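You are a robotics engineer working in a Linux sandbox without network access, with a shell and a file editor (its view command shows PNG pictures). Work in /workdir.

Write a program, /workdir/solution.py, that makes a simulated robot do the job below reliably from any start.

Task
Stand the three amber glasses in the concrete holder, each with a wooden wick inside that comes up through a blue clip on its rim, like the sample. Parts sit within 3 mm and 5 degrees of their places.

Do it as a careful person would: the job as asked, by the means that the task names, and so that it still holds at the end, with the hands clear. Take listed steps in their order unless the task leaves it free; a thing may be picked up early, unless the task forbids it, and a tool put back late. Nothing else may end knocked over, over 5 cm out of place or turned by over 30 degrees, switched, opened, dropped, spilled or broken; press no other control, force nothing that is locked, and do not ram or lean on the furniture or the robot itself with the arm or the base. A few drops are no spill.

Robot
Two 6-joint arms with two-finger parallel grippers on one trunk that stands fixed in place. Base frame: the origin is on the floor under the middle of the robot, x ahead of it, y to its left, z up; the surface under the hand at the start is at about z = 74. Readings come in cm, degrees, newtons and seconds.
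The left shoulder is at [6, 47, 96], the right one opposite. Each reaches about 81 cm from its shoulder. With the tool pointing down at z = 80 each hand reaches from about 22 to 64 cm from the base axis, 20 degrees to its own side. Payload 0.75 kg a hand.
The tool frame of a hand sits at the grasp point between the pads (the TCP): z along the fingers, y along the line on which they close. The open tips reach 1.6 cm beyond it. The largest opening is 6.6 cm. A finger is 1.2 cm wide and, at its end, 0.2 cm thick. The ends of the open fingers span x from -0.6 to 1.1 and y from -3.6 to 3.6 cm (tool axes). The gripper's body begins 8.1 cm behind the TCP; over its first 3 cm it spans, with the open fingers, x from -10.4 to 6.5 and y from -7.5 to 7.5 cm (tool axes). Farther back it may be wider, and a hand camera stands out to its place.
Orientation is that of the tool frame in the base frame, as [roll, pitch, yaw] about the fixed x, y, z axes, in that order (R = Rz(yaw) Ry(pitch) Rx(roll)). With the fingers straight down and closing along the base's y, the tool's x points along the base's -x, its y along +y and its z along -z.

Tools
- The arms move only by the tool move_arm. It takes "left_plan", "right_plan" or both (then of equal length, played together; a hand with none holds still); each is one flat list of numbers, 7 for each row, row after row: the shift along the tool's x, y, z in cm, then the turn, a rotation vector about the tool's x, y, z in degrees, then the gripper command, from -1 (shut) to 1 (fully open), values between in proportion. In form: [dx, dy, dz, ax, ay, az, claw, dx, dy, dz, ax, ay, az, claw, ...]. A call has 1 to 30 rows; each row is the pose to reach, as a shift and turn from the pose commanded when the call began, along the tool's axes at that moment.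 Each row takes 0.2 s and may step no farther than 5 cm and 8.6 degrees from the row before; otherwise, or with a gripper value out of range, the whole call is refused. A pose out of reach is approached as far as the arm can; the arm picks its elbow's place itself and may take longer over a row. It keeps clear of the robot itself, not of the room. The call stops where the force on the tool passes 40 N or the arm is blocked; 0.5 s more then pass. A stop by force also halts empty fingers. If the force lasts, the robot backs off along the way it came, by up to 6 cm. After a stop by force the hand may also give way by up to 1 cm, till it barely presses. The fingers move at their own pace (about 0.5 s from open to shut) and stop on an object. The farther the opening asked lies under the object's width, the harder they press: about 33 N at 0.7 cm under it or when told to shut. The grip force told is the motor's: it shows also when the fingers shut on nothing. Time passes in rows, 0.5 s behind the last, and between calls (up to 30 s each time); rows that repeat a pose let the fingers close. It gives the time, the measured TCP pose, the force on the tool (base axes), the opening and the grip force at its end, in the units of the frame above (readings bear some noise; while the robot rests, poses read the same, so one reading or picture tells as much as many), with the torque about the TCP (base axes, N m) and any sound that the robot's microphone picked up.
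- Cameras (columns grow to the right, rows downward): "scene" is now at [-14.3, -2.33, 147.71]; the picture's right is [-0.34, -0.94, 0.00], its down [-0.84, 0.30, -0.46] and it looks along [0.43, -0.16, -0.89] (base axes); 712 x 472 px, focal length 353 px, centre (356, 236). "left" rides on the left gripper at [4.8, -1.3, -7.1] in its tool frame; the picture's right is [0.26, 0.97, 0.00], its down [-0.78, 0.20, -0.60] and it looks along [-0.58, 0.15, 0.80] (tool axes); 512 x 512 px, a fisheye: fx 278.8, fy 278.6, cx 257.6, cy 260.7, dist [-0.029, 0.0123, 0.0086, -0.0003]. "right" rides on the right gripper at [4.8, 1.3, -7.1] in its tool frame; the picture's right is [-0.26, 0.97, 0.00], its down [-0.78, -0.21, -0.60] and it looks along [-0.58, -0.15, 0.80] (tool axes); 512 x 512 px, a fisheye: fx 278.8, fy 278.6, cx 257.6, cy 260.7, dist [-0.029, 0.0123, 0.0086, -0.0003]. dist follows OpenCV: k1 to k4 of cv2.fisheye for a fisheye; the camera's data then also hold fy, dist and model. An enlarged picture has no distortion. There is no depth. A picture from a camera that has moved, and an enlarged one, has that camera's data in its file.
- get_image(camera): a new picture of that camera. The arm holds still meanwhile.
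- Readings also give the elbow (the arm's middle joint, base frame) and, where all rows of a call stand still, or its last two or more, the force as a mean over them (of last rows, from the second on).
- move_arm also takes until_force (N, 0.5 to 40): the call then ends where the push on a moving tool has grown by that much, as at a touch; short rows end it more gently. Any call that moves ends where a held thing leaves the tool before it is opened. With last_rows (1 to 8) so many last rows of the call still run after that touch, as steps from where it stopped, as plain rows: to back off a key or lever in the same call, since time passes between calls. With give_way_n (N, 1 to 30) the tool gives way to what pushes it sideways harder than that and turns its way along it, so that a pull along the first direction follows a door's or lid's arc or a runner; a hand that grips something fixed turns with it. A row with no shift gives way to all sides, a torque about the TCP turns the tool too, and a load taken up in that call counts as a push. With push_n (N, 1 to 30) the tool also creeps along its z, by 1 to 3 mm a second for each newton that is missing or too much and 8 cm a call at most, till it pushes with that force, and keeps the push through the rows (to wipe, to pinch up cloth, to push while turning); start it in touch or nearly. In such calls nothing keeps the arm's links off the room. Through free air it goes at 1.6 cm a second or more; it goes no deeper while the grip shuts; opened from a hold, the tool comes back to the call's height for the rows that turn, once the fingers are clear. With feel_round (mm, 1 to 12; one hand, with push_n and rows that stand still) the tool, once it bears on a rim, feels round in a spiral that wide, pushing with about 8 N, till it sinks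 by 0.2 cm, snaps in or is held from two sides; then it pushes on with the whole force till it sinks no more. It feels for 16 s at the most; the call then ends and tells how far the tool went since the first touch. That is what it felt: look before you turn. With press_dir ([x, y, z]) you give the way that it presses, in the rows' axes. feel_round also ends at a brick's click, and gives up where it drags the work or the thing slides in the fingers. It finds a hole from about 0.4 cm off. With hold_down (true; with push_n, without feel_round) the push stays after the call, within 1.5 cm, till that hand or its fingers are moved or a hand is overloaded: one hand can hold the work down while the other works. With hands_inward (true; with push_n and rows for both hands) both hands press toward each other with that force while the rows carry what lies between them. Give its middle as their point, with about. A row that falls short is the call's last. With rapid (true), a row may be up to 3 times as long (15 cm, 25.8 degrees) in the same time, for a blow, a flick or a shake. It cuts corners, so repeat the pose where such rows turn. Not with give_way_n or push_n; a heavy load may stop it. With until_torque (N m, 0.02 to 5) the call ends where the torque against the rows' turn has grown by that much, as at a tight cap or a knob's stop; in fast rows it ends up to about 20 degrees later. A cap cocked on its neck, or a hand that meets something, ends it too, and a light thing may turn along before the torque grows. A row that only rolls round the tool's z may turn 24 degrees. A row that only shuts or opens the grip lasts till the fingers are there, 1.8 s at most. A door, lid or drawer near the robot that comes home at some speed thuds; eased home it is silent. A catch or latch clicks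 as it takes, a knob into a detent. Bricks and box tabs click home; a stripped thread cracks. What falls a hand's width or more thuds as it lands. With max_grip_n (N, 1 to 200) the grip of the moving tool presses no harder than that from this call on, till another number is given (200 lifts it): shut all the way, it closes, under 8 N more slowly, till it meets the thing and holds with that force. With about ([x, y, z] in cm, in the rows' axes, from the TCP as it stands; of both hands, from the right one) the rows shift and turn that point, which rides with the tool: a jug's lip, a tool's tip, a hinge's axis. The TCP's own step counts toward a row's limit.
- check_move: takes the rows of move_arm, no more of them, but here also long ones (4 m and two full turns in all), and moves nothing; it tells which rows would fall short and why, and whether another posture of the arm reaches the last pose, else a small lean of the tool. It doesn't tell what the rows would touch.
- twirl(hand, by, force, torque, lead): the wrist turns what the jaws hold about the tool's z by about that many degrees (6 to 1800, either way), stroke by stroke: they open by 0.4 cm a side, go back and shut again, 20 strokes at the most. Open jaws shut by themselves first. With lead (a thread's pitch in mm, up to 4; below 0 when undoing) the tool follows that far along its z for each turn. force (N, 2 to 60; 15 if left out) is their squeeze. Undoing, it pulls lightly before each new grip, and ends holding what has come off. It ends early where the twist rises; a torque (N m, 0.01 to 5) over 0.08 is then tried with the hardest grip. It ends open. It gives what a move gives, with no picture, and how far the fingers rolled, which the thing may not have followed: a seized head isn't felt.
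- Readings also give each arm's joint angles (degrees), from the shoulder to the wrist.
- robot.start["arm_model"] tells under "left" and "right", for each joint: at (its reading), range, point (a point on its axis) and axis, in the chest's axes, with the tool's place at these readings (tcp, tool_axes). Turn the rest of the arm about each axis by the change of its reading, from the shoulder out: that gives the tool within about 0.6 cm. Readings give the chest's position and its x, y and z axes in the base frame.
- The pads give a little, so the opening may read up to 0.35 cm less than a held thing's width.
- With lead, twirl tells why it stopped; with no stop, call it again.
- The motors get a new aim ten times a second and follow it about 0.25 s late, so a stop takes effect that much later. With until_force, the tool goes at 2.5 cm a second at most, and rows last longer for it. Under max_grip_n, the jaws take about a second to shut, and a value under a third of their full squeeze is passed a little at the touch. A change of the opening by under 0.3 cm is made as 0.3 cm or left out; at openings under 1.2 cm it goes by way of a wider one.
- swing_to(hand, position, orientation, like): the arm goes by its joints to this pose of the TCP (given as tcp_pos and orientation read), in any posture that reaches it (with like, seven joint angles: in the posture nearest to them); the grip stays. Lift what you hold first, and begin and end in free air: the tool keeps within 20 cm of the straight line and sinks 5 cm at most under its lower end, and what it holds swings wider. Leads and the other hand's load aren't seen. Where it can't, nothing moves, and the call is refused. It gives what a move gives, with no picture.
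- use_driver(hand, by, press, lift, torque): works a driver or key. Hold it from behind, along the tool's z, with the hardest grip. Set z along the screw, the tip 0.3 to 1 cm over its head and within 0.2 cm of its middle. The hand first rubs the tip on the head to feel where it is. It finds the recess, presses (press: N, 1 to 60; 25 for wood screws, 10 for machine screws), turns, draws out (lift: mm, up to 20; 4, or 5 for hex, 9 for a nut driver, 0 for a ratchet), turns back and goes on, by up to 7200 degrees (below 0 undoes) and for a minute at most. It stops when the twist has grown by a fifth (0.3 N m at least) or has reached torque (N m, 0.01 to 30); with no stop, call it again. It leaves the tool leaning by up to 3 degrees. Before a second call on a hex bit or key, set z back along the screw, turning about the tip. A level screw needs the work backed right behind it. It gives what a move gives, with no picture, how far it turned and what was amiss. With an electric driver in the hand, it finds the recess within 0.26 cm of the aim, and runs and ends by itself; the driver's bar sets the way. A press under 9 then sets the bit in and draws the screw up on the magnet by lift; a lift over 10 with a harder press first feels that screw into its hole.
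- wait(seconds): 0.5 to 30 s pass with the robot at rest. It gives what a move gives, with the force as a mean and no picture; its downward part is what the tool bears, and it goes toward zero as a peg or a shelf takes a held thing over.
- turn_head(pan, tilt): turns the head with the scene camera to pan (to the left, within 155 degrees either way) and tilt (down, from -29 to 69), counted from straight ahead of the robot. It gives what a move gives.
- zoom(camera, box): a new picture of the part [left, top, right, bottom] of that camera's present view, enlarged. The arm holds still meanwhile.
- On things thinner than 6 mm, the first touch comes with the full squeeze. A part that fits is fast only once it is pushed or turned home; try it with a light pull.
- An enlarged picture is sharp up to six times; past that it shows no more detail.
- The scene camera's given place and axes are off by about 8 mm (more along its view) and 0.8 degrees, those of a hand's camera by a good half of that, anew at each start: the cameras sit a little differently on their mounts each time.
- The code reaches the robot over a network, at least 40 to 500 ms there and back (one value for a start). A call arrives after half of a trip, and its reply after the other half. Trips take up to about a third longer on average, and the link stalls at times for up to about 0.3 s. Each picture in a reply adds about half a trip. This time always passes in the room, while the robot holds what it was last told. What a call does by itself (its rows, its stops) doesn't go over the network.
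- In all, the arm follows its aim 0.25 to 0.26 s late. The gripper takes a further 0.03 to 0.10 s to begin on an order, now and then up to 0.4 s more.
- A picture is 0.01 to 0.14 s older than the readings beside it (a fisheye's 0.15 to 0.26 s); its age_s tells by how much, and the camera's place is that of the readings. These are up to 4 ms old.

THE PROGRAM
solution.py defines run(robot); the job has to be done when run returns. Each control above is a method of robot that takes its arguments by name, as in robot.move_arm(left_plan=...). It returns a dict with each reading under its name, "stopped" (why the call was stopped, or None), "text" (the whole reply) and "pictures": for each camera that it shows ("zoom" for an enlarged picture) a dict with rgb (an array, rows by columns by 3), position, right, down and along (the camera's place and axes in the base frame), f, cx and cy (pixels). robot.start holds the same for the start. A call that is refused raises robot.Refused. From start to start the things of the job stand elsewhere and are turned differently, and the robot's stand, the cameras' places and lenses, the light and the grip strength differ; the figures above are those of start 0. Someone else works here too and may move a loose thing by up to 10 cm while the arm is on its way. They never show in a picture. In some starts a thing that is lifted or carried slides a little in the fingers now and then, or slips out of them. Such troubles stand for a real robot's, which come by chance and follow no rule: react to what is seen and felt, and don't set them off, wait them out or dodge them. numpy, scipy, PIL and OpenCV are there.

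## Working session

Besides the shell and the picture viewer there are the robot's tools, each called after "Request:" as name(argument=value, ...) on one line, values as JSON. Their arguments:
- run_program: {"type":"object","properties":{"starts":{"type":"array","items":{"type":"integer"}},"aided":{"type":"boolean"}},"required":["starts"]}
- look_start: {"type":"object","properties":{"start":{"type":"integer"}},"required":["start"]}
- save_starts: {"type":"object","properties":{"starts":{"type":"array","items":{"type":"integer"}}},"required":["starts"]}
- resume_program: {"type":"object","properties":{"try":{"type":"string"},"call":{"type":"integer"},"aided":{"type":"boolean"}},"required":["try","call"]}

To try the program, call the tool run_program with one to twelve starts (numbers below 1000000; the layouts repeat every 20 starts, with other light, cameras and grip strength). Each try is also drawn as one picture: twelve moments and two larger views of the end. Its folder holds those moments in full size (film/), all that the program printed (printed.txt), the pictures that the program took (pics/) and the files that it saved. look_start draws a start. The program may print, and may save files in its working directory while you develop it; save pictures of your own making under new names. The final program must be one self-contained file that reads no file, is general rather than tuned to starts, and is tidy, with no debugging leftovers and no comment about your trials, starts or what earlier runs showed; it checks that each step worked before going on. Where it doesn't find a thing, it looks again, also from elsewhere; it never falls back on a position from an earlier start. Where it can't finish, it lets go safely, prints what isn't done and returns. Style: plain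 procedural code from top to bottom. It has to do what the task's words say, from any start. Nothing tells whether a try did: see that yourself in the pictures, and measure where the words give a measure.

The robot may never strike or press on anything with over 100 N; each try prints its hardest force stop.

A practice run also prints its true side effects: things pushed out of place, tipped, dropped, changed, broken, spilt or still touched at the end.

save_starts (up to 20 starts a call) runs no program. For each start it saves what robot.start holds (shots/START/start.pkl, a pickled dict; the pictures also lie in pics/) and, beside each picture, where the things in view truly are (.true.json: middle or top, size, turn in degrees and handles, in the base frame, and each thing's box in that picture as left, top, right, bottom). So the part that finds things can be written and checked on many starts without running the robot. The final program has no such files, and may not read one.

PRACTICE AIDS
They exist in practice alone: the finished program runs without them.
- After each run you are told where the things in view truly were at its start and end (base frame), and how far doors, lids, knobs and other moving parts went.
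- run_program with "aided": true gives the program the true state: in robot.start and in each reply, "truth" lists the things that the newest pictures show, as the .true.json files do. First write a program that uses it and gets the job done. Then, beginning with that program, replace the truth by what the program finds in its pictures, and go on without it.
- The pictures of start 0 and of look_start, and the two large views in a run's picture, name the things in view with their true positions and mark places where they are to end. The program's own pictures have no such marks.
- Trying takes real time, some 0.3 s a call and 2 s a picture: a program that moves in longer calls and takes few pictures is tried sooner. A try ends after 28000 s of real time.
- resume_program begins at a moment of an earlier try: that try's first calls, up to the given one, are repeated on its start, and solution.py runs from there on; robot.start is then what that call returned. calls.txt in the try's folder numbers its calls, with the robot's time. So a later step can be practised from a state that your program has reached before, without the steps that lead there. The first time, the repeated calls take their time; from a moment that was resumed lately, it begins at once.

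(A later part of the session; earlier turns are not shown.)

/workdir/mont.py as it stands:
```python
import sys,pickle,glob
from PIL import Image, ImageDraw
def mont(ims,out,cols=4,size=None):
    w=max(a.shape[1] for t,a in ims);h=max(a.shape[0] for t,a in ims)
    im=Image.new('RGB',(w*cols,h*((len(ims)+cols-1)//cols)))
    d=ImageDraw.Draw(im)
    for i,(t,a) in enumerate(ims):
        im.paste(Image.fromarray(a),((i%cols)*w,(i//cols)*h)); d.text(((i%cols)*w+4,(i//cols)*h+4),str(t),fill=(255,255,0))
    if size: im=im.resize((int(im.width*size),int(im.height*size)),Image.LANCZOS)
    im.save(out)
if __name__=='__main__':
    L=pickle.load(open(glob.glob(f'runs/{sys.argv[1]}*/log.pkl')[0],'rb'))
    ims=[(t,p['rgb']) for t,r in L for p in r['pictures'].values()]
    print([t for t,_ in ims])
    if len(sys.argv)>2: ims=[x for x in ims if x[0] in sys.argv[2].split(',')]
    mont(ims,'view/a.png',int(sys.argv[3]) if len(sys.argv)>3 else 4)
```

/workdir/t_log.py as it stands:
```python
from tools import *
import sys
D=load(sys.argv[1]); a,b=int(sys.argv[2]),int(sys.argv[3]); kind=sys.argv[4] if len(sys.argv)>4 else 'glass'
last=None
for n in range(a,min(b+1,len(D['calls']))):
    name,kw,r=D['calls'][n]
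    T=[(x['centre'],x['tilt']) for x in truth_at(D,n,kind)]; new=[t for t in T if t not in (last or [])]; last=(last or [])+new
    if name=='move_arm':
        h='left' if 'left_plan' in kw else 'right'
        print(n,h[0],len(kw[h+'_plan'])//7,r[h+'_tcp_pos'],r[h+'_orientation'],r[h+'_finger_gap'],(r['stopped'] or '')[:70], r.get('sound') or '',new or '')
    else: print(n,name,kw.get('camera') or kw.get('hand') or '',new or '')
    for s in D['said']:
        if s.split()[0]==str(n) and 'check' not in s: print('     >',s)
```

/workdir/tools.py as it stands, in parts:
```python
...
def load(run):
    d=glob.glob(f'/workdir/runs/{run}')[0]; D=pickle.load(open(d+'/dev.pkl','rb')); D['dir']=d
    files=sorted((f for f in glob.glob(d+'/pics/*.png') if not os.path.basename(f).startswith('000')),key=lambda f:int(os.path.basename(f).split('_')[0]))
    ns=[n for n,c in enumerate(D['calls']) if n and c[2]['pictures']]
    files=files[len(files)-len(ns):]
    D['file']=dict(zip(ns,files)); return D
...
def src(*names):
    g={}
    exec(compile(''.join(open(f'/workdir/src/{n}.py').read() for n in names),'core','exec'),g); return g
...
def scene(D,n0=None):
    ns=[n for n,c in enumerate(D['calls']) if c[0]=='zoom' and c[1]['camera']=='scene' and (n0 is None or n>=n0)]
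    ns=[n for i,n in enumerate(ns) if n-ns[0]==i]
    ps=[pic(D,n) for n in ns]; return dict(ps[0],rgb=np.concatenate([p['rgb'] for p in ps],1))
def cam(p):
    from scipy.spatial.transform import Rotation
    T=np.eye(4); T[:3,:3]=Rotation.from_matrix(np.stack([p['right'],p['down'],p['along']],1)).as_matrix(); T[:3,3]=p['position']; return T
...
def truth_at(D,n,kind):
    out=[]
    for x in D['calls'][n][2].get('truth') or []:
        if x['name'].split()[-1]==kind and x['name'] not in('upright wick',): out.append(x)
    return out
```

Request:
run_program(starts=[0,1,2,3,6,7,8,10], aided=true)

```text
start 0: the program ran to its end; ended at 432 s after 183 calls; force stops 0; side effects: none; picture: runs/026_start0/film.png
truly, at the start (base frame, cm): amber glass middle [46.1, 20.5, 76.9], turned 135.0 degrees; wooden wick middle [44.3, -15.5, 79.4], turned -73.0 degrees; blue centring clip middle [31.0, -21.9, 75.1], turned -115.0 degrees; amber glass middle [30.1, -9.2, 76.9], turned 11.0 degrees; wooden wick middle [45.0, -19.7, 79.4], turned -93.0 degrees; blue centring clip middle [27.8, 10.7, 75.1], turned 104.0 degrees; amber glass middle [31.4, 20.3, 76.9], turned 149.0 degrees; wooden wick middle [45.6, -23.8, 79.4], turned -66.0 degrees; blue centring clip middle [37.7, -36.3, 75.1], turned 42.0 degrees; wick rack middle [45.0, -19.7, 74.9], turned -81.0 degrees; grey concrete holder middle [40.5, 3.0, 75.1], turned -90.0 degrees; desk socket switch middle [52.3, -25.5, 77.0], turned to 12.0 degrees (shut -12.0, open 12.0); warming table plug middle [52.6, -29.7, 78.0], turned 90.0 degrees; glued sample middle [36.3, 29.7, 79.5], turned -90.0 degrees; green felt pad middle [53.0, 15.0, 75.1]; black bottle cap middle [61.0, 21.0, 83.2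], turned 74.0 degrees
truly, at the end (base frame, cm): amber glass middle [40.4, 3.0, 78.1], turned 112.0 degrees; wooden wick middle [44.3, -15.5, 79.4], turned -73.0 degrees; blue centring clip middle [31.0, -21.9, 75.1], turned -115.0 degrees; amber glass middle [40.3, -5.4, 78.1], turned 41.0 degrees; wooden wick middle [45.0, -19.7, 79.4], turned -93.0 degrees; blue centring clip middle [27.8, 10.7, 75.1], turned 104.0 degrees; amber glass middle [40.3, 11.0, 78.1], turned 89.0 degrees; wooden wick middle [45.6, -23.8, 79.4], turned -66.0 degrees; blue centring clip middle [37.7, -36.3, 75.1], turned 42.0 degrees; glued sample middle [36.3, 29.6, 79.5], turned -90.0 degrees; gift box lid middle [55.0, 34.5, 77.1], turned 86.0 degrees; warming table plug middle [52.6, -29.7, 78.0], turned 90.0 degrees; brown gift box middle [55.0, 34.5, 75.7], turned 86.0 degrees; desk socket switch middle [52.3, -25.5, 77.0], turned to 12.0 degrees (shut -12.0, open 12.0); wick rack middle [45.0, -19.7, 74.9], turned -81.0 degrees; black bottle cap middle [61.0, 21.0, 83.2], turned 74.0 degrees
truly, parts that move: desk socket switch turns from -12 (shut) to 12 (open) degrees: 12 at the start, 12 to 12 on the way, 12 at the end; brown clothes peg jaw turns from 0 (shut) to 12 (open) degrees: -0 at the start, -0 to -0 on the way, -0 at the end
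46 SLIP glass [40.7  3.3 83.9] ([40.0, 2.5, 79.1], 3) 0.33
46 TROUBLE
46 lost glass [41.84  3.99 83.87]
64 SLIP glass [40.6 -5.  83.1] ([42.1, -3.1, 79.1], 0) 0.0
64 TROUBLE
65 lost glass [40.61 -5.15 83.15]
87 SLIP glass [40.6 11.1 82.5] ([40.4, 11.0, 78.1], 0) 4.92
87 stuck glass
87 TROUBLE
95 SLIP glass [32.3 23.1 92.7] ([31.4, 20.3, 76.9], 0) 0.0
95 TROUBLE
95 lost glass [32.45 22.92 92.66]
Not done: the wick of pocket 1
Not done: the clip of pocket 1
Not done: the wick of pocket 2
Not done: the clip of pocket 2
Not done: the wick of pocket 3
Not done: the clip of pocket 3
calls 183 cpu 36

start 1: the program ran to its end; ended at 499 s after 172 calls; force stops 0; side effects: none; picture: runs/026_start1/film.png
truly, at the start (base frame, cm): amber glass middle [41.8, 36.2, 76.9], turned 145.0 degrees; wooden wick middle [46.6, -4.3, 79.4], turned -78.0 degrees; blue centring clip middle [32.5, -17.7, 75.1], turned 33.0 degrees; amber glass middle [31.3, 17.1, 76.9], turned -38.0 degrees; wooden wick middle [46.9, -8.5, 79.4], turned -98.0 degrees; blue centring clip middle [33.8, -0.6, 75.1], turned -153.0 degrees; amber glass middle [32.6, 38.4, 76.9], turned -42.0 degrees; wooden wick middle [47.2, -12.6, 79.4], turned -71.0 degrees; blue centring clip middle [47.4, -26.2, 75.1], turned -159.0 degrees; wick rack middle [46.9, -8.5, 74.9], turned -86.0 degrees; desk socket switch middle [57.3, -15.5, 77.0], turned to 12.0 degrees (shut -12.0, open 12.0); warming table plug middle [57.6, -19.7, 78.0], turned 90.0 degrees; grey concrete holder middle [45.5, 13.0, 75.1], turned -90.0 degrees; green felt pad middle [58.0, 25.0, 75.1]; black bottle cap middle [66.0, 31.0, 83.2], turned 74.0 degrees; glued sample middle [46.1, 46.0, 79.5], turned -90.0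 degrees
truly, at the end (base frame, cm): amber glass middle [41.8, 36.2, 76.9], turned 145.0 degrees; wooden wick middle [46.6, -4.3, 79.4], turned -78.0 degrees; blue centring clip middle [32.5, -17.7, 75.1], turned 33.0 degrees; amber glass middle [38.1, 43.3, 76.9], turned -27.0 degrees; wooden wick middle [46.9, -8.5, 79.4], turned -98.0 degrees; blue centring clip middle [33.8, -0.6, 75.1], turned -153.0 degrees; amber glass middle [45.5, 4.8, 78.1], turned -21.0 degrees; wooden wick middle [47.2, -12.6, 79.4], turned -71.0 degrees; blue centring clip middle [47.4, -26.2, 75.1], turned -159.0 degrees; glued sample middle [46.2, 46.1, 79.5], turned -90.0 degrees; gift box lid middle [60.0, 44.5, 77.1], turned 86.0 degrees; brown gift box middle [60.0, 44.5, 75.7], turned 86.0 degrees; green felt pad middle [58.0, 25.0, 75.1]; black bottle cap middle [66.0, 31.0, 83.2], turned 74.0 degrees; grey concrete holder middle [45.5, 13.0, 75.1], turned -90.0 degrees; lavender oil bottle middle [66.0, 31.0, 78.8], turned 74.0 degrees
truly, parts that move: desk socket switch turns from -12 (shut) to 12 (open) degrees: 12 at the start, 12 to 12 on the way, 12 at the end; scale power key slides from 0 (shut) to 2 (open) mm: -0 at the start, -0 to -0 on the way, -0 at the end; scale tare key slides from 0 (shut) to 2 (open) mm: -0 at the start, -0 to -0 on the way, -0 at the end; brown clothes peg jaw turns from 0 (shut) to 12 (open) degrees: -0 at the start, -0 to -0 on the way, -0 at the end
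47 SLIP glass [44.5  5.4 83.9] ([34.5, 9.7, 76.5], 90) 0.0
47 TROUBLE
47 lost glass [44.73  5.33 83.92]
85 fallen [34.3   9.41 79.04] 177.97188335993016 -179.22966292571343
85 fallen [34.  9.] left 50 None
98 SLIP glass [30.6 23.9 81.6] ([30.7, 24.0, 76.9], 0) 4.9
98 TROUBLE
102 TROUBLE
104 TROUBLE
106 TROUBLE
108 TROUBLE
110 TROUBLE
112 TROUBLE
114 TROUBLE
116 TROUBLE
118 TROUBLE
120 TROUBLE
122 TROUBLE
124 TROUBLE
126 TROUBLE
128 TROUBLE
130 TROUBLE
132 TROUBLE
134 TROUBLE
136 TROUBLE
138 TROUBLE
140 TROUBLE
142 TROUBLE
144 TROUBLE
146 TROUBLE
Not done: the wick of pocket 1
Not done: the clip of pocket 1
Not done: the glass of pocket 2
Not done: the wick of pocket 2
Not done: the clip of pocket 2
Not done: the glass of pocket 3
Not done: the wick of pocket 3
Not done: the clip of pocket 3
calls 172 cpu 136

start 2: the program ran to its end; ended at 509 s after 206 calls; force stops 0; side effects: none; picture: runs/026_start2/film.png
truly, at the start (base frame, cm): amber glass middle [52.3, 20.4, 76.9], turned -91.0 degrees; wooden wick middle [53.9, -22.5, 79.4], turned -88.0 degrees; blue centring clip middle [36.8, -6.3, 75.1], turned 14.0 degrees; amber glass middle [36.6, 10.3, 76.9], turned -64.0 degrees; wooden wick middle [53.4, -26.7, 79.4], turned -108.0 degrees; blue centring clip middle [45.0, -21.8, 75.1], turned 25.0 degrees; amber glass middle [35.2, 27.9, 76.9], turned 105.0 degrees; wooden wick middle [53.0, -30.8, 79.4], turned -81.0 degrees; blue centring clip middle [45.5, -31.9, 75.1], turned -105.0 degrees; wick rack middle [53.4, -26.7, 74.9], turned -96.0 degrees; grey concrete holder middle [50.5, -2.0, 75.1], turned -90.0 degrees; desk socket switch middle [62.3, -30.5, 77.0], turned to 12.0 degrees (shut -12.0, open 12.0); warming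 table plug middle [62.6, -34.7, 78.0], turned 90.0 degrees; glued sample middle [48.2, 31.5, 79.5], turned -77.0 degrees
truly, at the end (base frame, cm): amber glass middle [50.4, 6.3, 78.1], turned -141.0 degrees; wooden wick middle [53.9, -22.5, 79.4], turned -88.0 degrees; blue centring clip middle [36.8, -6.3, 75.1], turned 14.0 degrees; amber glass middle [50.4, -1.9, 78.1], turned -40.0 degrees; wooden wick middle [53.4, -26.7, 79.4], turned -108.0 degrees; blue centring clip middle [45.0, -21.8, 75.1], turned 25.0 degrees; amber glass middle [50.6, -10.1, 78.1], turned 111.0 degrees; wooden wick middle [53.0, -30.8, 79.4], turned -81.0 degrees; blue centring clip middle [45.5, -31.9, 75.1], turned -105.0 degrees; glued sample middle [48.2, 31.5, 79.5], turned -77.0 degrees; wick rack middle [53.4, -26.7, 74.9], turned -96.0 degrees; warming table plug middle [62.6, -34.7, 78.0], turned 90.0 degrees; desk socket switch middle [62.3, -30.5, 77.0], turned to 12.0 degrees (shut -12.0, open 12.0); gift box lid middle [65.0, 29.5, 77.1], turned 86.0 degrees; brown gift box middle [65.0, 29.5, 75.7], turned 86.0 degrees
truly, parts that move: desk socket switch turns from -12 (shut) to 12 (open) degrees: 12 at the start, 12 to 12 on the way, 12 at the end; brown clothes peg jaw turns from 0 (shut) to 12 (open) degrees: -0 at the start, -0 to -0 on the way, -0 at the end
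48 SLIP glass [50.3 -1.8 82.8] ([50.5, -1.9, 78.1], 1) 4.82
48 stuck glass
48 TROUBLE
100 SLIP glass [34.8 10.6 81.8] ([34.5, 16.1, 76.9], 0) 0.0
100 TROUBLE
100 lost glass [34.83 10.59 81.91]
121 SLIP glass [ 50.5 -10.1  83.7] ([50.5, -10.3, 78.1], 0) 0.0
121 TROUBLE
122 lost glass [ 50.49 -10.07  83.6 ]
144 SLIP glass [35.3  4.  88.2] ([36.1, 2.9, 76.9], 0) 0.0
144 TROUBLE
145 lost glass [35.23  4.06 87.85]
Not done: the wick of pocket 1
Not done: the clip of pocket 1
Not done: the wick of pocket 2
Not done: the clip of pocket 2
Not done: the wick of pocket 3
Not done: the clip of pocket 3
calls 206 cpu 40

start 3: the program ran to its end; ended at 410 s after 187 calls; force stops 0; side effects: none; picture: runs/026_start3/film.png
truly, at the start (base frame, cm): amber glass middle [52.2, 38.1, 76.9], turned -1.0 degrees; wooden wick middle [45.0, -7.9, 79.4], turned -80.0 degrees; blue centring clip middle [35.2, 6.2, 75.1], turned 21.0 degrees; amber glass middle [42.8, 35.1, 76.9], turned -147.0 degrees; wooden wick middle [45.2, -12.1, 79.4], turned -100.0 degrees; blue centring clip middle [37.4, -23.0, 75.1], turned 69.0 degrees; amber glass middle [34.6, 35.7, 76.9], turned -168.0 degrees; wooden wick middle [45.3, -16.3, 79.4], turned -73.0 degrees; blue centring clip middle [34.8, -2.1, 75.1], turned -104.0 degrees; wick rack middle [45.2, -12.1, 74.9], turned -88.0 degrees; glued sample middle [43.4, 48.5, 79.5], turned -97.0 degrees; grey concrete holder middle [50.5, 13.0, 75.1], turned -90.0 degrees; desk socket switch middle [62.3, -15.5, 77.0], turned to 12.0 degrees (shut -12.0, open 12.0); green felt pad middle [63.0, 25.0, 75.1]; warming table plug middle [62.6, -19.7, 78.0], turned 90.0 degrees; gift box lid middle [65.0, 44.5, 77.1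], turned 86.0 degrees
truly, at the end (base frame, cm): amber glass middle [50.6, 21.1, 78.1], turned 3.0 degrees; wooden wick middle [45.0, -7.9, 79.4], turned -80.0 degrees; blue centring clip middle [35.2, 6.2, 75.1], turned 21.0 degrees; amber glass middle [50.6, 4.7, 78.1], turned -167.0 degrees; wooden wick middle [45.2, -12.1, 79.4], turned -100.0 degrees; blue centring clip middle [37.4, -23.0, 75.1], turned 69.0 degrees; amber glass middle [50.5, 12.9, 78.1], turned -101.0 degrees; wooden wick middle [45.3, -16.3, 79.4], turned -73.0 degrees; blue centring clip middle [34.8, -2.1, 75.1], turned -104.0 degrees; glued sample middle [43.4, 48.5, 79.5], turned -97.0 degrees; gift box lid middle [65.0, 44.5, 77.1], turned 86.0 degrees; brown gift box middle [65.0, 44.5, 75.7], turned 86.0 degrees; wick rack middle [45.2, -12.1, 74.9], turned -88.0 degrees; black bottle cap middle [71.0, 31.0, 83.2], turned 74.0 degrees; green felt pad middle [63.0, 25.0, 75.1]; grey concrete holder middle [50.6, 12.9, 75.1], turned -90.0 degrees
truly, parts that move: desk socket switch turns from -12 (shut) to 12 (open) degrees: 12 at the start, 12 to 12 on the way, 12 at the end; brown clothes peg jaw turns from 0 (shut) to 12 (open) degrees: -0 at the start, -0 to -0 on the way, -0 at the end
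The left arm did not finish a move: it fell short
75 SLIP glass [51.1 26.8 83.8] ([51.1, 30.6, 76.9], 0) 0.0
75 TROUBLE
75 lost glass [51.11 26.86 83.82]
100 SLIP glass [50.  13.5 82.5] ([50.4, 13.1, 78.2], 0) 4.93
100 stuck glass
100 TROUBLE
130 SLIP glass [50.2 13.6 83.9] ([51.3, 12.4, 78.8], 18) 0.56
130 TROUBLE
130 lost glass [49.96 13.72 83.86]
Not done: the wick of pocket 1
Not done: the clip of pocket 1
Not done: the wick of pocket 2
Not done: the clip of pocket 2
Not done: the wick of pocket 3
Not done: the clip of pocket 3
calls 187 cpu 31

start 6: the program ran to its end; ended at 637 s after 264 calls; force stops 0; side effects: none; picture: runs/026_start6/film.png
truly, at the start (base frame, cm): amber glass middle [52.1, 16.3, 76.9], turned -174.0 degrees; wooden wick middle [56.6, -19.6, 79.4], turned -94.0 degrees; blue centring clip middle [40.7, -0.2, 75.1], turned 68.0 degrees; amber glass middle [35.7, 10.9, 76.9], turned -36.0 degrees; wooden wick middle [55.7, -23.7, 79.4], turned -114.0 degrees; blue centring clip middle [51.1, -39.2, 75.1], turned 148.0 degrees; amber glass middle [43.7, 21.8, 76.9], turned -131.0 degrees; wooden wick middle [54.9, -27.8, 79.4], turned -87.0 degrees; blue centring clip middle [41.8, -22.2, 75.1], turned 171.0 degrees; grey concrete holder middle [50.5, -2.0, 75.1], turned -90.0 degrees; wick rack middle [55.7, -23.7, 74.9], turned -102.0 degrees; glued sample middle [45.1, 32.8, 79.5], turned -94.0 degrees
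truly, at the end (base frame, cm): amber glass middle [50.3, 6.3, 78.1], turned -143.0 degrees; wooden wick middle [56.6, -19.6, 79.4], turned -94.0 degrees; blue centring clip middle [40.7, -0.2, 75.1], turned 68.0 degrees; amber glass middle [50.3, -1.8, 78.1], turned -145.0 degrees; wooden wick middle [55.7, -23.7, 79.4], turned -114.0 degrees; blue centring clip middle [51.1, -39.2, 75.1], turned 148.0 degrees; amber glass middle [50.4, -10.1, 78.1], turned 109.0 degrees; wooden wick middle [54.9, -27.8, 79.4], turned -87.0 degrees; blue centring clip middle [41.8, -22.2, 75.1], turned 171.0 degrees; glued sample middle [45.1, 32.8, 79.5], turned -94.0 degrees; warming table plug middle [62.6, -34.7, 78.0], turned 90.0 degrees; wick rack middle [55.7, -23.7, 74.9], turned -102.0 degrees; desk socket switch middle [62.3, -30.5, 77.0], turned to 12.0 degrees (shut -12.0, open 12.0); gift box lid middle [65.0, 29.5, 77.1], turned 86.0 degrees; brown gift box middle [65.0, 29.5, 75.7], turned 86.0 degrees
truly, parts that move: desk socket switch turns from -12 (shut) to 12 (open) degrees: 12 at the start, 12 to 12 on the way, 12 at the end; brown clothes peg jaw turns from 0 (shut) to 12 (open) degrees: -0 at the start, -0 to -0 on the way, -0 at the end
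47 SLIP glass [50.8 -3.  83.3] ([50.6, -1.9, 78.2], 2) 4.79
47 TROUBLE
The right arm did not finish a move: stopped in row 12 (right hand): the held thing left the tool; the commanded pose is now the measured one
51 TROUBLE
51 lost glass [49.37 -8.23 86.03]
72 SLIP glass [50.9  5.4 83.5] ([50.7, 5.1, 79.1], 16) 4.86
72 TROUBLE
102 SLIP glass [50.7 -3.  83.5] ([50.3, -1.9, 78.1], 0) 0.0
102 TROUBLE
102 lost glass [51.95 -3.59 83.89]
124 SLIP glass [50.8 -2.7 82.3] ([50.4, -2.0, 78.1], 0) 4.83
124 stuck glass
124 TROUBLE
Not done: the wick of pocket 1
Not done: the clip of pocket 1
Not done: the wick of pocket 2
Not done: the clip of pocket 2
Not done: the wick of pocket 3
Not done: the clip of pocket 3
calls 264 cpu 47

start 7: the program ran to its end; ended at 567 s after 244 calls; force stops 0; side effects: none; picture: runs/026_start7/film.png
truly, at the start (base frame, cm): amber glass middle [40.6, 22.4, 76.9], turned 141.0 degrees; wooden wick middle [42.5, -14.4, 79.4], turned -95.0 degrees; blue centring clip middle [30.0, 19.2, 75.1], turned 35.0 degrees; amber glass middle [35.1, 5.4, 76.9], turned 36.0 degrees; wooden wick middle [41.5, -18.5, 79.4], turned -115.0 degrees; blue centring clip middle [35.0, -4.3, 75.1], turned 48.0 degrees; amber glass middle [29.7, 31.9, 76.9], turned 144.0 degrees; wooden wick middle [40.6, -22.6, 79.4], turned -88.0 degrees; blue centring clip middle [37.1, -33.2, 75.1], turned -134.0 degrees; wick rack middle [41.5, -18.5, 74.9], turned -103.0 degrees; grey concrete holder middle [45.5, 3.0, 75.1], turned -90.0 degrees; desk socket switch middle [57.3, -25.5, 77.0], turned to 12.0 degrees (shut -12.0, open 12.0); warming table plug middle [57.6, -29.7, 78.0], turned 90.0 degrees; glued sample middle [41.0, 37.6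, 79.5], turned -92.0 degrees; green felt pad middle [58.0, 15.0, 75.1]; black bottle cap middle [66.0, 21.0, 83.2], turned 74.0 degrees
truly, at the end (base frame, cm): amber glass middle [45.3, 3.0, 78.1], turned 112.0 degrees; wooden wick middle [42.5, -14.4, 79.4], turned -95.0 degrees; blue centring clip middle [30.0, 19.2, 75.1], turned 35.0 degrees; amber glass middle [45.3, -5.3, 78.1], turned 103.0 degrees; wooden wick middle [41.5, -18.5, 79.4], turned -115.0 degrees; blue centring clip middle [35.0, -4.3, 75.1], turned 48.0 degrees; amber glass middle [45.4, 11.2, 78.1], turned 114.0 degrees; wooden wick middle [40.6, -22.6, 79.4], turned -88.0 degrees; blue centring clip middle [37.1, -33.2, 75.1], turned -134.0 degrees; glued sample middle [41.0, 37.6, 79.5], turned -92.0 degrees; warming table plug middle [57.6, -29.7, 78.0], turned 90.0 degrees; wick rack middle [41.5, -18.5, 74.9], turned -103.0 degrees; gift box lid middle [60.0, 34.5, 77.1], turned 86.0 degrees; desk socket switch middle [57.3, -25.5, 77.0], turned to 12.0 degrees (shut -12.0, open 12.0); brown gift box middle [60.0, 34.5, 75.7], turned 86.0 degrees; black bottle cap middle [66.0, 21.0, 83.2], turned 74.0 degrees
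truly, parts that move: desk socket switch turns from -12 (shut) to 12 (open) degrees: 12 at the start, 12 to 12 on the way, 12 at the end; brown clothes peg jaw turns from 0 (shut) to 12 (open) degrees: -0 at the start, -0 to -0 on the way, -0 at the end
48 SLIP glass [45.9 -5.5 83. ] ([45.5, -5.3, 78.1], 0) 4.86
48 stuck glass
48 TROUBLE
79 SLIP glass [46.  -5.2 82.8] ([45.5, -5.2, 78.1], 0) 4.86
79 stuck glass
79 TROUBLE
110 SLIP glass [45.9 -5.5 82.4] ([45.6, -5.3, 78.2], 1) 4.82
110 stuck glass
110 TROUBLE
138 SLIP glass [45.9 -5.4 84. ] ([45.5, -5.2, 78.1], 0) 0.0
138 TROUBLE
138 lost glass [45.95 -5.53 83.46]
The left arm did not finish a move: stopped in row 8 (left hand): the held thing left the tool; the commanded pose is now the measured one
163 stuck glass
163 TROUBLE
163 lost glass [45.8  -5.55 84.25]
Not done: the wick of pocket 1
Not done: the clip of pocket 1
Not done: the wick of pocket 2
Not done: the clip of pocket 2
Not done: the wick of pocket 3
Not done: the clip of pocket 3
calls 244 cpu 43

start 8: the program ran to its end; ended at 861 s after 343 calls; force stops 0; side effects: none; picture: runs/026_start8/film.png
truly, at the start (base frame, cm): amber glass middle [48.4, 21.7, 76.9], turned -141.0 degrees; wooden wick middle [38.9, -15.8, 79.4], turned -78.0 degrees; blue centring clip middle [35.1, 6.6, 75.1], turned -174.0 degrees; amber glass middle [32.8, 13.7, 76.9], turned -97.0 degrees; wooden wick middle [39.2, -20.0, 79.4], turned -98.0 degrees; blue centring clip middle [33.5, -3.8, 75.1], turned 87.0 degrees; amber glass middle [31.5, 21.6, 76.9], turned -153.0 degrees; wooden wick middle [39.5, -24.2, 79.4], turned -71.0 degrees; blue centring clip middle [30.4, -14.1, 75.1], turned 168.0 degrees; wick rack middle [39.2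, -20.0, 74.9], turned -86.0 degrees; grey concrete holder middle [45.5, 3.0, 75.1], turned -90.0 degrees; glued sample middle [33.8, 35.0, 79.5], turned -110.0 degrees; desk socket switch middle [57.3, -25.5, 77.0], turned to 12.0 degrees (shut -12.0, open 12.0); warming table plug middle [57.6, -29.7, 78.0], turned 90.0 degrees; green felt pad middle [58.0, 15.0, 75.1]; black bottle cap middle [66.0, 21.0, 83.2], turned 74.0 degrees
truly, at the end (base frame, cm): amber glass middle [39.7, 27.8, 76.5], turned 111.0 degrees; wooden wick middle [38.9, -15.8, 79.4], turned -78.0 degrees; blue centring clip middle [33.5, 7.7, 75.1], turned -174.0 degrees; amber glass middle [45.5, 2.9, 78.1], turned 150.0 degrees; wooden wick middle [39.2, -20.0, 79.4], turned -98.0 degrees; blue centring clip middle [33.5, -3.8, 75.1], turned 87.0 degrees; amber glass middle [45.5, -5.2, 78.1], turned -167.0 degrees; wooden wick middle [39.4, -24.2, 79.4], turned -71.0 degrees; blue centring clip middle [30.4, -14.1, 75.1], turned 168.0 degrees; glued sample middle [33.8, 35.0, 79.5], turned -110.0 degrees; wick rack middle [39.2, -20.0, 74.9], turned -86.0 degrees; warming table plug middle [57.6, -29.7, 78.0], turned 90.0 degrees; gift box lid middle [60.0, 34.5, 77.1], turned 86.0 degrees; brown gift box middle [60.0, 34.5, 75.7], turned 86.0 degrees; desk socket switch middle [57.3, -25.5, 77.0], turned to 12.0 degrees (shut -12.0, open 12.0); black bottle cap middle [66.0, 21.0, 83.2], turned 74.0 degrees
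truly, parts that move: desk socket switch turns from -12 (shut) to 12 (open) degrees: 12 at the start, 12 to 12 on the way, 12 at the end; brown clothes peg jaw turns from 0 (shut) to 12 (open) degrees: -0 at the start, -0 to -0 on the way, -0 at the end; scale power key slides from 0 (shut) to 2 (open) mm: -0 at the start, -0 to -0 on the way, -0 at the end; scale tare key slides from 0 (shut) to 2 (open) mm: -0 at the start, -0 to -0 on the way, -0 at the end
46 SLIP glass [42.6 -0.9 83.9] ([38.8, 4.6, 76.9], 0) 0.0
46 TROUBLE
46 lost glass [42.7  -0.98 83.86]
67 SLIP glass [45.5 -5.  82.6] ([45.6, -5.1, 78.1], 0) 4.92
67 stuck glass
67 TROUBLE
98 SLIP glass [45.3 -5.1 83.1] ([45.6, -5.2, 78.1], 0) 4.88
98 stuck glass
98 TROUBLE
The right arm did not finish a move: stopped in row 17 (right hand): the held thing left the tool; the commanded pose is now the measured one
103 TROUBLE
104 lost glass [ 42.63 -14.1   92.23]
115 fallen [ 57.69 -17.44  79.3 ] -88.04434908682265 -86.7694475411748
115 fallen [ 58. -17.] right 15 None
130 SLIP glass [ 30.5 -28.   80.3] ([30.7, -28.9, 76.5], 90) 4.6
130 TROUBLE
137 hold lost fallen 0.21 4.58
The left arm did not finish a move: stopped in row 12 (left hand): the held thing left the tool; the commanded pose is now the measured one
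162 TROUBLE
162 lost glass [47.17 13.12 84.27]
197 fallen [39.23 27.79 79.13] -159.32001655461613 -158.4271217401611
197 TROUBLE
204 fallen [ 31. -23.] right 5 None
224 fallen [ 31. -32.] right 0 None
244 fallen [ 30. -32.] right 50 None
291 TROUBLE
320 nothing to take
320 TROUBLE
328 nothing to take
328 TROUBLE
Not done: the wick of pocket 1
Not done: the clip of pocket 1
Not done: the wick of pocket 2
Not done: the clip of pocket 2
Not done: the glass of pocket 3
Not done: the wick of pocket 3
Not done: the clip of pocket 3
calls 343 cpu 90

start 10: the program ran to its end; ended at 757 s after 316 calls; force stops 0; side effects: none; picture: runs/026_start10/film.png
truly, at the start (base frame, cm): amber glass middle [33.6, 37.3, 76.9], turned -165.0 degrees; wooden wick middle [50.1, -15.1, 79.4], turned -92.0 degrees; blue centring clip middle [36.0, -7.6, 75.1], turned 60.0 degrees; amber glass middle [28.5, 14.1, 76.9], turned 89.0 degrees; wooden wick middle [49.4, -19.2, 79.4], turned -112.0 degrees; blue centring clip middle [35.2, -16.9, 75.1], turned 66.0 degrees; amber glass middle [34.4, 22.6, 76.9], turned 19.0 degrees; wooden wick middle [48.7, -23.4, 79.4], turned -85.0 degrees; blue centring clip middle [39.8, -32.8, 75.1], turned 170.0 degrees; grey concrete holder middle [45.5, 3.0, 75.1], turned -90.0 degrees; glued sample middle [44.7, 31.4, 79.5], turned -91.0 degrees; wick rack middle [49.4, -19.2, 74.9], turned -100.0 degrees; green felt pad middle [58.0, 15.0, 75.1]; black bottle cap middle [66.0, 21.0, 83.2], turned 74.0 degrees; desk socket switch middle [57.3, -25.5, 77.0], turned to 12.0 degrees (shut -12.0, open 12.0); warming table plug middle [57.6, -29.7, 78.0], turned 90.0 degrees
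truly, at the end (base frame, cm): amber glass middle [45.8, 3.0, 78.1], turned 65.0 degrees; wooden wick middle [50.1, -15.1, 79.4], turned -92.0 degrees; blue centring clip middle [36.0, -7.6, 75.1], turned 60.0 degrees; amber glass middle [45.8, 11.2, 78.1], turned 10.0 degrees; wooden wick middle [49.4, -19.2, 79.4], turned -112.0 degrees; blue centring clip middle [35.2, -16.9, 75.1], turned 66.0 degrees; amber glass middle [30.5, 22.4, 76.5], turned 109.0 degrees; wooden wick middle [48.7, -23.4, 79.4], turned -85.0 degrees; blue centring clip middle [39.8, -32.8, 75.1], turned 170.0 degrees; glued sample middle [44.7, 31.4, 79.5], turned -91.0 degrees; warming table plug middle [57.6, -29.7, 78.0], turned 90.0 degrees; gift box lid middle [60.0, 34.5, 77.1], turned 86.0 degrees; desk socket switch middle [57.3, -25.5, 77.0], turned to 12.0 degrees (shut -12.0, open 12.0); brown gift box middle [60.0, 34.5, 75.7], turned 86.0 degrees; wick rack middle [49.4, -19.2, 74.9], turned -100.0 degrees; black bottle cap middle [66.0, 21.0, 83.2], turned 74.0 degrees
truly, parts that move: desk socket switch turns from -12 (shut) to 12 (open) degrees: 12 at the start, 12 to 12 on the way, 12 at the end; brown clothes peg jaw turns from 0 (shut) to 12 (open) degrees: -0 at the start, -0 to -0 on the way, -0 at the end
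49 SLIP glass [45.4 -5.2 83.2] ([45.6, -5.1, 78.1], 1) 4.9
49 stuck glass
49 TROUBLE
78 SLIP glass [40.  12.7 83.9] ([36.3, 19.4, 76.9], 0) 0.0
78 TROUBLE
78 lost glass [39.96 12.59 83.91]
97 SLIP glass [43.4  6.5 83.9] ([33.2, 13.4, 76.5], 90) 0.0
97 TROUBLE
97 lost glass [43.51  6.31 83.88]
108 fallen [33.03 13.25 79.24] 178.89329991880132 -179.42661362306063
108 fallen [33. 13.] left 0 None
141 SLIP glass [45.4  3.2 83.8] ([46.6, 2.9, 78.9], 11) 0.48
141 TROUBLE
141 lost glass [44.74  2.71 83.57]
217 nothing to take
237 TROUBLE
264 nothing to take
284 TROUBLE
Not done: the glass of pocket 1
Not done: the wick of pocket 1
Not done: the clip of pocket 1
Not done: the wick of pocket 2
Not done: the clip of pocket 2
Not done: the wick of pocket 3
Not done: the clip of pocket 3
calls 316 cpu 56
```

```bash
cd /workdir && python3 t_log.py 026_start10 104 160 glass | cut -c1-200; python3 - <<'E'
from tools import *
D=load('026_start10')
print([s for s in D['said'] if 'survey' in s or 'check' in s])
ns=[n for n,c in enumerate(D['calls']) if c[0]=='zoom']
print(ns)
Image.fromarray(scene(D,ns[-2])['rgb']).save('view/a.png')
E
```

```text
104 get_image left [([33.6, 37.3, 76.9], 0), ([30.5, 0.1, 76.9], 0), ([33.2, 13.4, 76.5], 90)]
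105 l 26 [27.91, 13.85, 88.82] [179.9, 13.3, -166.8] 6.59   
106 get_image left 
107 l 16 [28.53, 15.87, 88.85] [-179.1, 13.6, 169.8] 6.59   
108 get_image left 
     > 108 fallen [33.03 13.25 79.24] 178.89329991880132 -179.42661362306063
     > 108 fallen [33. 13.] left 0 None
109 l 2 [28.53, 15.89, 88.86] [-179.1, 13.6, 169.8] 6.59   
110 l 16 [33.42, 13.38, 82.7] [-179.2, -1.4, -178.7] 6.59   
111 get_image left 
112 l 12 [33.35, 13.38, 79.74] [-179.3, -1.0, -178.4] 6.59   
113 l 7 [33.24, 13.32, 78.68] [-179.2, -1.2, -178.5] 6.59   
114 l 7 [33.22, 13.52, 77.88] [-179.5, -1.1, -178.4] 6.59   
115 l 5 [33.22, 13.54, 77.86] [-179.6, -1.1, -178.3] 4.93   
116 l 10 [33.2, 13.54, 79.62] [-179.8, -1.5, -178.3] 4.93   [([33.2, 13.5, 78.2], 90)]
117 get_image left 
118 l 15 [30.47, 22.29, 79.3] [179.6, -1.1, -158.4] 4.93   [([30.5, 22.2, 77.9], 90)]
119 get_image left 
120 l 6 [30.8, 22.16, 78.91] [-179.9, -2.2, -157.6] 4.93   [([30.8, 22.1, 77.5], 89)]
121 l 7 [30.65, 22.31, 78.13] [180.0, -2.3, -157.6] 4.93   [([30.6, 22.3, 76.8], 89)]
122 l 7 [30.66, 22.32, 77.83] [180.0, -2.3, -157.6] 4.93   [([30.6, 22.2, 76.5], 90)]
123 l 2 [30.59, 22.31, 77.86] [179.9, -2.5, -157.6] 6.34   [([30.5, 22.4, 76.5], 90)]
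124 l 16 [30.61, 22.3, 83.32] [179.9, -2.6, -157.5] 6.34   
125 l 2 [30.62, 22.3, 83.34] [179.9, -2.6, -157.5] 6.59   
126 get_image left 
127 l 30 [29.4, 5.25, 88.88] [-178.3, 9.8, 118.6] 6.59   
128 l 4 [29.4, 5.22, 88.89] [-178.3, 9.8, 118.6] 6.59   
129 get_image left 
     > 129 glass [31. -0.] left 15 1
130 l 2 [29.41, 5.2, 88.9] [-178.3, 9.9, 118.6] 6.59   
131 l 14 [30.75, 0.06, 83.32] [-178.5, 14.9, 121.5] 6.59   
132 get_image left 
133 l 11 [30.73, 0.13, 81.14] [-178.6, 14.5, 121.6] 6.59   
134 l 7 [30.72, 0.11, 80.14] [-178.6, 14.6, 121.6] 6.59   
135 l 7 [30.7, 0.17, 79.33] [-178.6, 14.5, 121.6] 6.59   
136 l 5 [30.69, 0.14, 79.26] [-178.7, 14.8, 122.2] 4.93   
137 l 10 [30.57, 0.34, 80.74] [-178.5, 14.2, 121.7] 4.93   [([30.4, 0.3, 78.4], 1)]
138 get_image left 
139 l 17 [45.51, 3.3, 83.34] [-178.2, 15.2, 91.3] 5.63   [([45.2, 3.1, 78.8], 25)]
140 l 4 [45.22, 2.95, 83.19] [-177.7, 15.3, 90.9] 0.58   [([46.7, 2.9, 78.9], 16)]
141 swing_to left [([46.6, 2.9, 78.9], 11)]
     > 141 SLIP glass [45.4  3.2 83.8] ([46.6, 2.9, 78.9], 11) 0.48
     > 141 TROUBLE
     > 141 lost glass [44.74  2.71 83.57]
142 l 2 [44.86, 2.83, 83.14] [-177.5, 14.9, 90.6] 2.5   [([45.8, 2.9, 78.1], 0)]
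143 l 30 [33.93, 41.28, 102.75] [-178.3, -0.3, 179.3] 2.5   
144 l 6 [33.71, 41.7, 102.86] [-178.5, -0.5, -179.4] 2.5   
145 zoom scene 
146 zoom scene 
     > 146 survey 2 3 3 sample 1
147 l 2 [33.64, 41.73, 102.87] [-178.4, -0.5, -179.3] 6.59   
148 l 23 [41.21, 9.99, 96.35] [-178.2, -0.4, 132.6] 6.59   
149 get_image left 
150 l 23 [33.78, 41.79, 103.07] [-178.4, -0.4, -179.4] 6.59   
151 r 20 [43.5, -17.28, 96.18] [177.2, -0.3, -140.3] 6.56   
152 get_image right 
153 r 17 [41.68, -35.57, 96.29] [177.3, -0.2, -161.1] 6.56   
154 get_image right 
155 r 16 [26.32, -36.89, 96.48] [177.4, 0.0, -151.5] 6.56   
156 get_image right 
157 r 17 [28.82, -18.17, 96.18] [177.3, -0.7, -127.4] 6.56   
158 get_image right 
159 r 23 [33.93, -41.73, 103.25] [177.3, -0.9, 179.7] 6.56   
160 l 23 [29.18, 18.31, 96.22] [-178.3, -0.2, 128.1] 6.59   
['53 survey 3 3 3 sample 1', '82 survey 3 3 3 sample 1', '101 survey 3 3 3 sample 1', '146 survey 2 3 3 sample 1', '196  check 2 rim 0.83 lean 0.9 z -0.10', '217  check 1 rim 0.85 lean 1.1 z -0.09', '240 survey 0 3 3 sample 1', '262  check 1 rim 0.81 lean 1.2 z -0.14', '264  check 2 rim 0.74 lean 0.1 z -0.16', '287 survey 0 3 3 sample 1', '309  check 1 rim 0.80 lean 0.7 z -0.06', '311  check 2 rim 0.74 lean 0.3 z -0.16', '313  check 1 rim 0.78 lean 1.3 z -0.14', '315  check 2 rim 0.73 lean 0.4 z -0.17']
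[6, 7, 31, 32, 52, 53, 81, 82, 100, 101, 145, 146, 239, 240, 286, 287]
```

View /workdir/view/a.png

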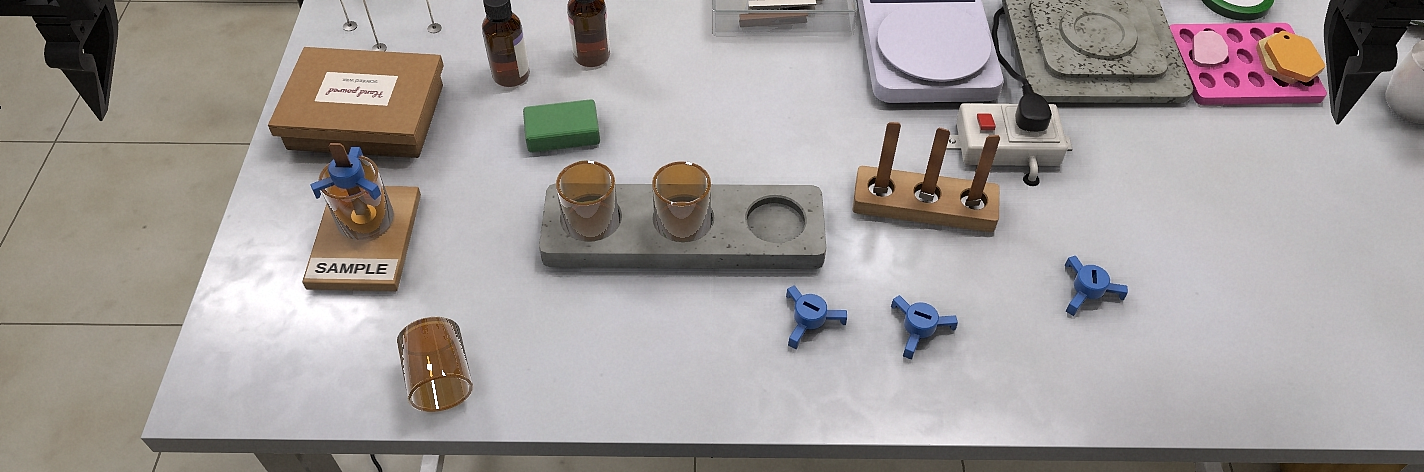

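```bash
cd /workdir && cat t_res.py | head -30; python3 - <<'E'
from tools import *
g=src('p1','p2','p3','p4'); g['note']=lambda *a,**k:None; g['say']=print
D=load('026_start10')
B=[kw for t,n,kw in D['notes'] if t=='survey'][-1]['bench']
p=scene(D,286); v=g['make_view'](p,g['frame'](cam(p)[:3,:3],p['position']+B['scene_shift']))
c,h=g['table_area'](B)
for shape in ('glass','fallen'):
    for pose,s in g['SPOT'][shape](v,c,h,g['LOOSE_TOP'][shape]):
        P,q=g['refine'](v,shape,pose); print(shape,pose[:3,3],round(s,2),P[:3,3],round(q,2))
A=g['colour_map'](v,g['AMBER']); print(A[320:410:8,400:475:6])
E
```

```text
from tools import *
g=src('p1','p2','p3','p4'); globals().update(g)
def bench_at(D,k):
    c,B=[(c,kw['bench']) for t,c,kw in D['notes'] if t=='survey'][k]
    p=scene(D,max(n for n,x in enumerate(D['calls'][:c+1]) if x[0]=='zoom')-1); C=cam(p); C[:3,3]+=B['scene_shift']; B['scene']=make_view(p,C); return B
if __name__=='__main__':
    D=load('023_start3'); B=bench_at(D,1)
    t=[t for t in B['things'] if t['kind']=='glass'][0]; t.update(kind='fallen',pose=upright(35.8,26.2,79.1,21.4))
    print([(t['kind'],t['pose'][:2,3].round().tolist()) for t in B['things']])
    picks=pick_costs(grip_costs(B,'fallen',t['pose'],[t]),'fallen',21.4); print(np.argwhere(np.isfinite(picks)).tolist())
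    for s in free_spots(B,t):
        c=grip_costs(B,'fallen',s,[t]); print(s[:2,3],[[AZIMUTHS[np.isfinite(c[a,i])].tolist() for i in (0,-1)] for a in (0,1)])
    print(plan_rescue(B,t))
    v=B['scene']; P=grid((42,5),(20,50),.25)+TABLE*UP
    im=(np.clip(sample(v['rgb'],project(v,P)),0,1)*255).astype(np.uint8); b=bare(B,P); im2=im.copy(); im2[~b]=(255,0,0)
    Image.fromarray(np.concatenate([im[::-1,::-1],im2[::-1,::-1]])).resize((1203,966)).save('view/a.png')
glass [46.74  2.9  79.8 ] 0.84 [46.67  2.94 79.9 ] 0.87
glass [46.84 11.2  79.8 ] 0.82 [46.78 11.17 79.89] 0.89
glass [30.64 22.   79.8 ] 0.52 [30.7  21.92 79.82] 0.26
glass [45.24 30.5  79.8 ] 0.44 [45.1  30.66 79.82] 0.28
glass [25.54 20.4  79.8 ] 0.37 [25.68 20.23 79.95] 0.16
glass [42.74 10.4  79.8 ] 0.34 [42.8   9.62 79.73] 0.12
glass [42.64  2.6  79.8 ] 0.34 [42.21  2.78 79.75] 0.11
glass [39.84 27.8  79.8 ] 0.32 [41.08 27.59 79.98] 0.19
glass [ 45.24 -19.5   79.8 ] 0.31 [ 44.61 -19.72  79.96] 0.23
glass [ 59.74 -45.4   79.8 ] 0.31 [ 58.68 -46.45  79.82] 0.15
glass [ 50.84 -23.8   79.8 ] 0.31 [ 51.68 -22.59  79.85] 0.12
fallen [50.64  3.   79.  ] 0.23 [51.67  3.23 79.  ] 0.32
fallen [45.64 30.4  79.  ] 0.22 [44.81 29.97 78.96] 0.29
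[[-0.   -0.    0.01  0.24  0.81  0.56  0.58  0.31  0.22  0.01 -0.   -0.01 -0.01]
 [ 0.01  0.23  0.55  0.69  0.98  0.68  0.66  0.65  0.27  0.26  0.02  0.    0.  ]
 [ 0.18  0.4   0.58  0.69  0.86  0.8   0.72  0.7   0.56  0.15  0.11 -0.    0.  ]
 [ 0.25  0.25  0.57  0.64  0.84  0.85  0.76  0.69  0.66  0.4   0.1  -0.    0.  ]
 [ 0.3   0.16  0.49  0.51  0.76  0.74  0.72  0.7   0.61  0.56  0.14  0.01  0.  ]
 [ 0.06  0.15  0.52  0.5   0.68  0.87  0.71  0.75  0.7   0.61  0.29  0.05  0.01]
 [ 0.01  0.12  0.51  0.47  0.62  0.02  0.68  0.65  0.74  0.57  0.56  0.1  -0.  ]
 [ 0.    0.08  0.51  0.52  0.68  0.71  0.69  0.64  0.77  0.75  0.68  0.24  0.  ]
 [ 0.01  0.05  0.49  0.64  0.73  0.58  0.56  0.62  0.67  0.49  0.48  0.17  0.14]
 [ 0.01  0.02  0.4   0.42  0.83  0.59  0.29  0.57  0.68  0.53  0.52  0.28  0.03]
 [ 0.    0.03  0.09  0.4   0.83  0.62  0.03  0.63  0.67  0.66  0.55  0.04  0.  ]
 [ 0.    0.01  0.03  0.31  0.71  0.71  0.1   0.77  0.47  0.06  0.01  0.   -0.01]]
```

```bash
cd /workdir && cat > t_fal.py <<'E'
from tools import *
import sys
from multiprocessing import Pool
def one(d):
    g=src('p1','p2','p3','p4'); g['note']=lambda *a,**k:None; g['say']=print
    try: D=load(os.path.basename(d))
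    except Exception: return []
    S=[(n,kw['bench']) for t,n,kw in D['notes'] if t=='survey']
    out=[]; last=None
    for n,B in S:
        zs=[m for m,x in enumerate(D['calls'][:n+1]) if x[0]=='zoom'][-2:]
        T={tuple(x['centre']):x for m in zs for x in truth_at(D,m,'glass')}
        key=sorted((k,x['tilt']) for k,x in T.items())
        if key==last or not T: continue
        last=key
        p=scene(D,zs[0]); v=g['make_view'](p,g['frame'](cam(p)[:3,:3],p['position']+B['scene_shift']))
        c,h=g['table_area'](B); C=[]
        for pose,s in g['SPOT']['fallen'](v,c,h,79.):
            P,q=g['refine'](v,'fallen',pose)
            near=min(T.values(),key=lambda x:np.linalg.norm(np.array(x['centre'][:2])-pose[:2,3])); dist=np.linalg.norm(np.array(near['centre'][:2])-pose[:2,3])
            C.append((pose[:2,3],s,q,'lying' if dist<3.5 and near['tilt']>60 else 'stand' if dist<6 else 'sample' if any(g['apart'](pose,o)<4 for o in B['samples']) else 'false',tuple(near['centre'])))
        for k,x in T.items():
            if x['tilt']>60:
                m=[c for c in C if c[3]=='lying' and c[4]==k]
                out.append(('lying',d[5:],n,k,*(max(m,key=lambda c:c[2])[1:3] if m else (0,0))))
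        out+=[(c[3],d[5:],n,tuple(c[0].round()),c[1],c[2]) for c in C if c[3]!='lying']
    return out
if __name__=='__main__':
    R=sum(Pool(6).map(one,sorted(glob.glob('runs/02[1-9]*'))+sorted(glob.glob('runs/019*'))),[])
    for k in ('lying','stand','sample','false'):
        A=sorted([r for r in R if r[0]==k],key=lambda r:r[5]*(1 if k=='lying' else -1))
        print(k,len(A))
        for r in A[:6]: print('   ',r[1:4],round(r[4],2),round(r[5],2))
        if k=='lying': print(np.sort([r[4] for r in A]))
E
nproc; time python3 t_fal.py
```

```text
2multiprocessing.pool.RemoteTraceback: 
"""
Traceback (most recent call last):
  File "/workdir/t_fal.py", line 18, in one
    for pose,s in g['SPOT']['fallen'](v,c,h,79.):
                  ~~~~~~~~~~~~~~~~~~~^^^^^^^^^^^
  File "core", line 613, in spot_fallen
  File "core", line 459, in sample
cv2.error: OpenCV(4.12.0) /io/opencv/modules/imgproc/src/imgwarp.cpp:1713: error: (-215:Assertion failed) dst.cols < SHRT_MAX && dst.rows < SHRT_MAX && src.cols < SHRT_MAX && src.rows < SHRT_MAX in function 'remap'

"""

The above exception was the direct cause of the following exception:

Traceback (most recent call last):
  File "/workdir/t_fal.py", line 29, in <module>
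    R=sum(Pool(6).map(one,sorted(glob.glob('runs/02[1-9]*'))+sorted(glob.glob('runs/019*'))),[])
          ~~~~~~~~~~~^^^^^^^^^^^^^^^^^^^^^^^^^^^^^^^^^^^^^^^^^^^^^^^^^^^^^^^^^^^^^^^^^^^^^^^
cv2.error: OpenCV(4.12.0) /io/opencv/modules/imgproc/src/imgwarp.cpp:1713: error: (-215:Assertion failed) dst.cols < SHRT_MAX && dst.rows < SHRT_MAX && src.cols < SHRT_MAX && src.rows < SHRT_MAX in function 'remap'


real	0m38.561s
user	1m9.368s
sys	0m2.987s
```

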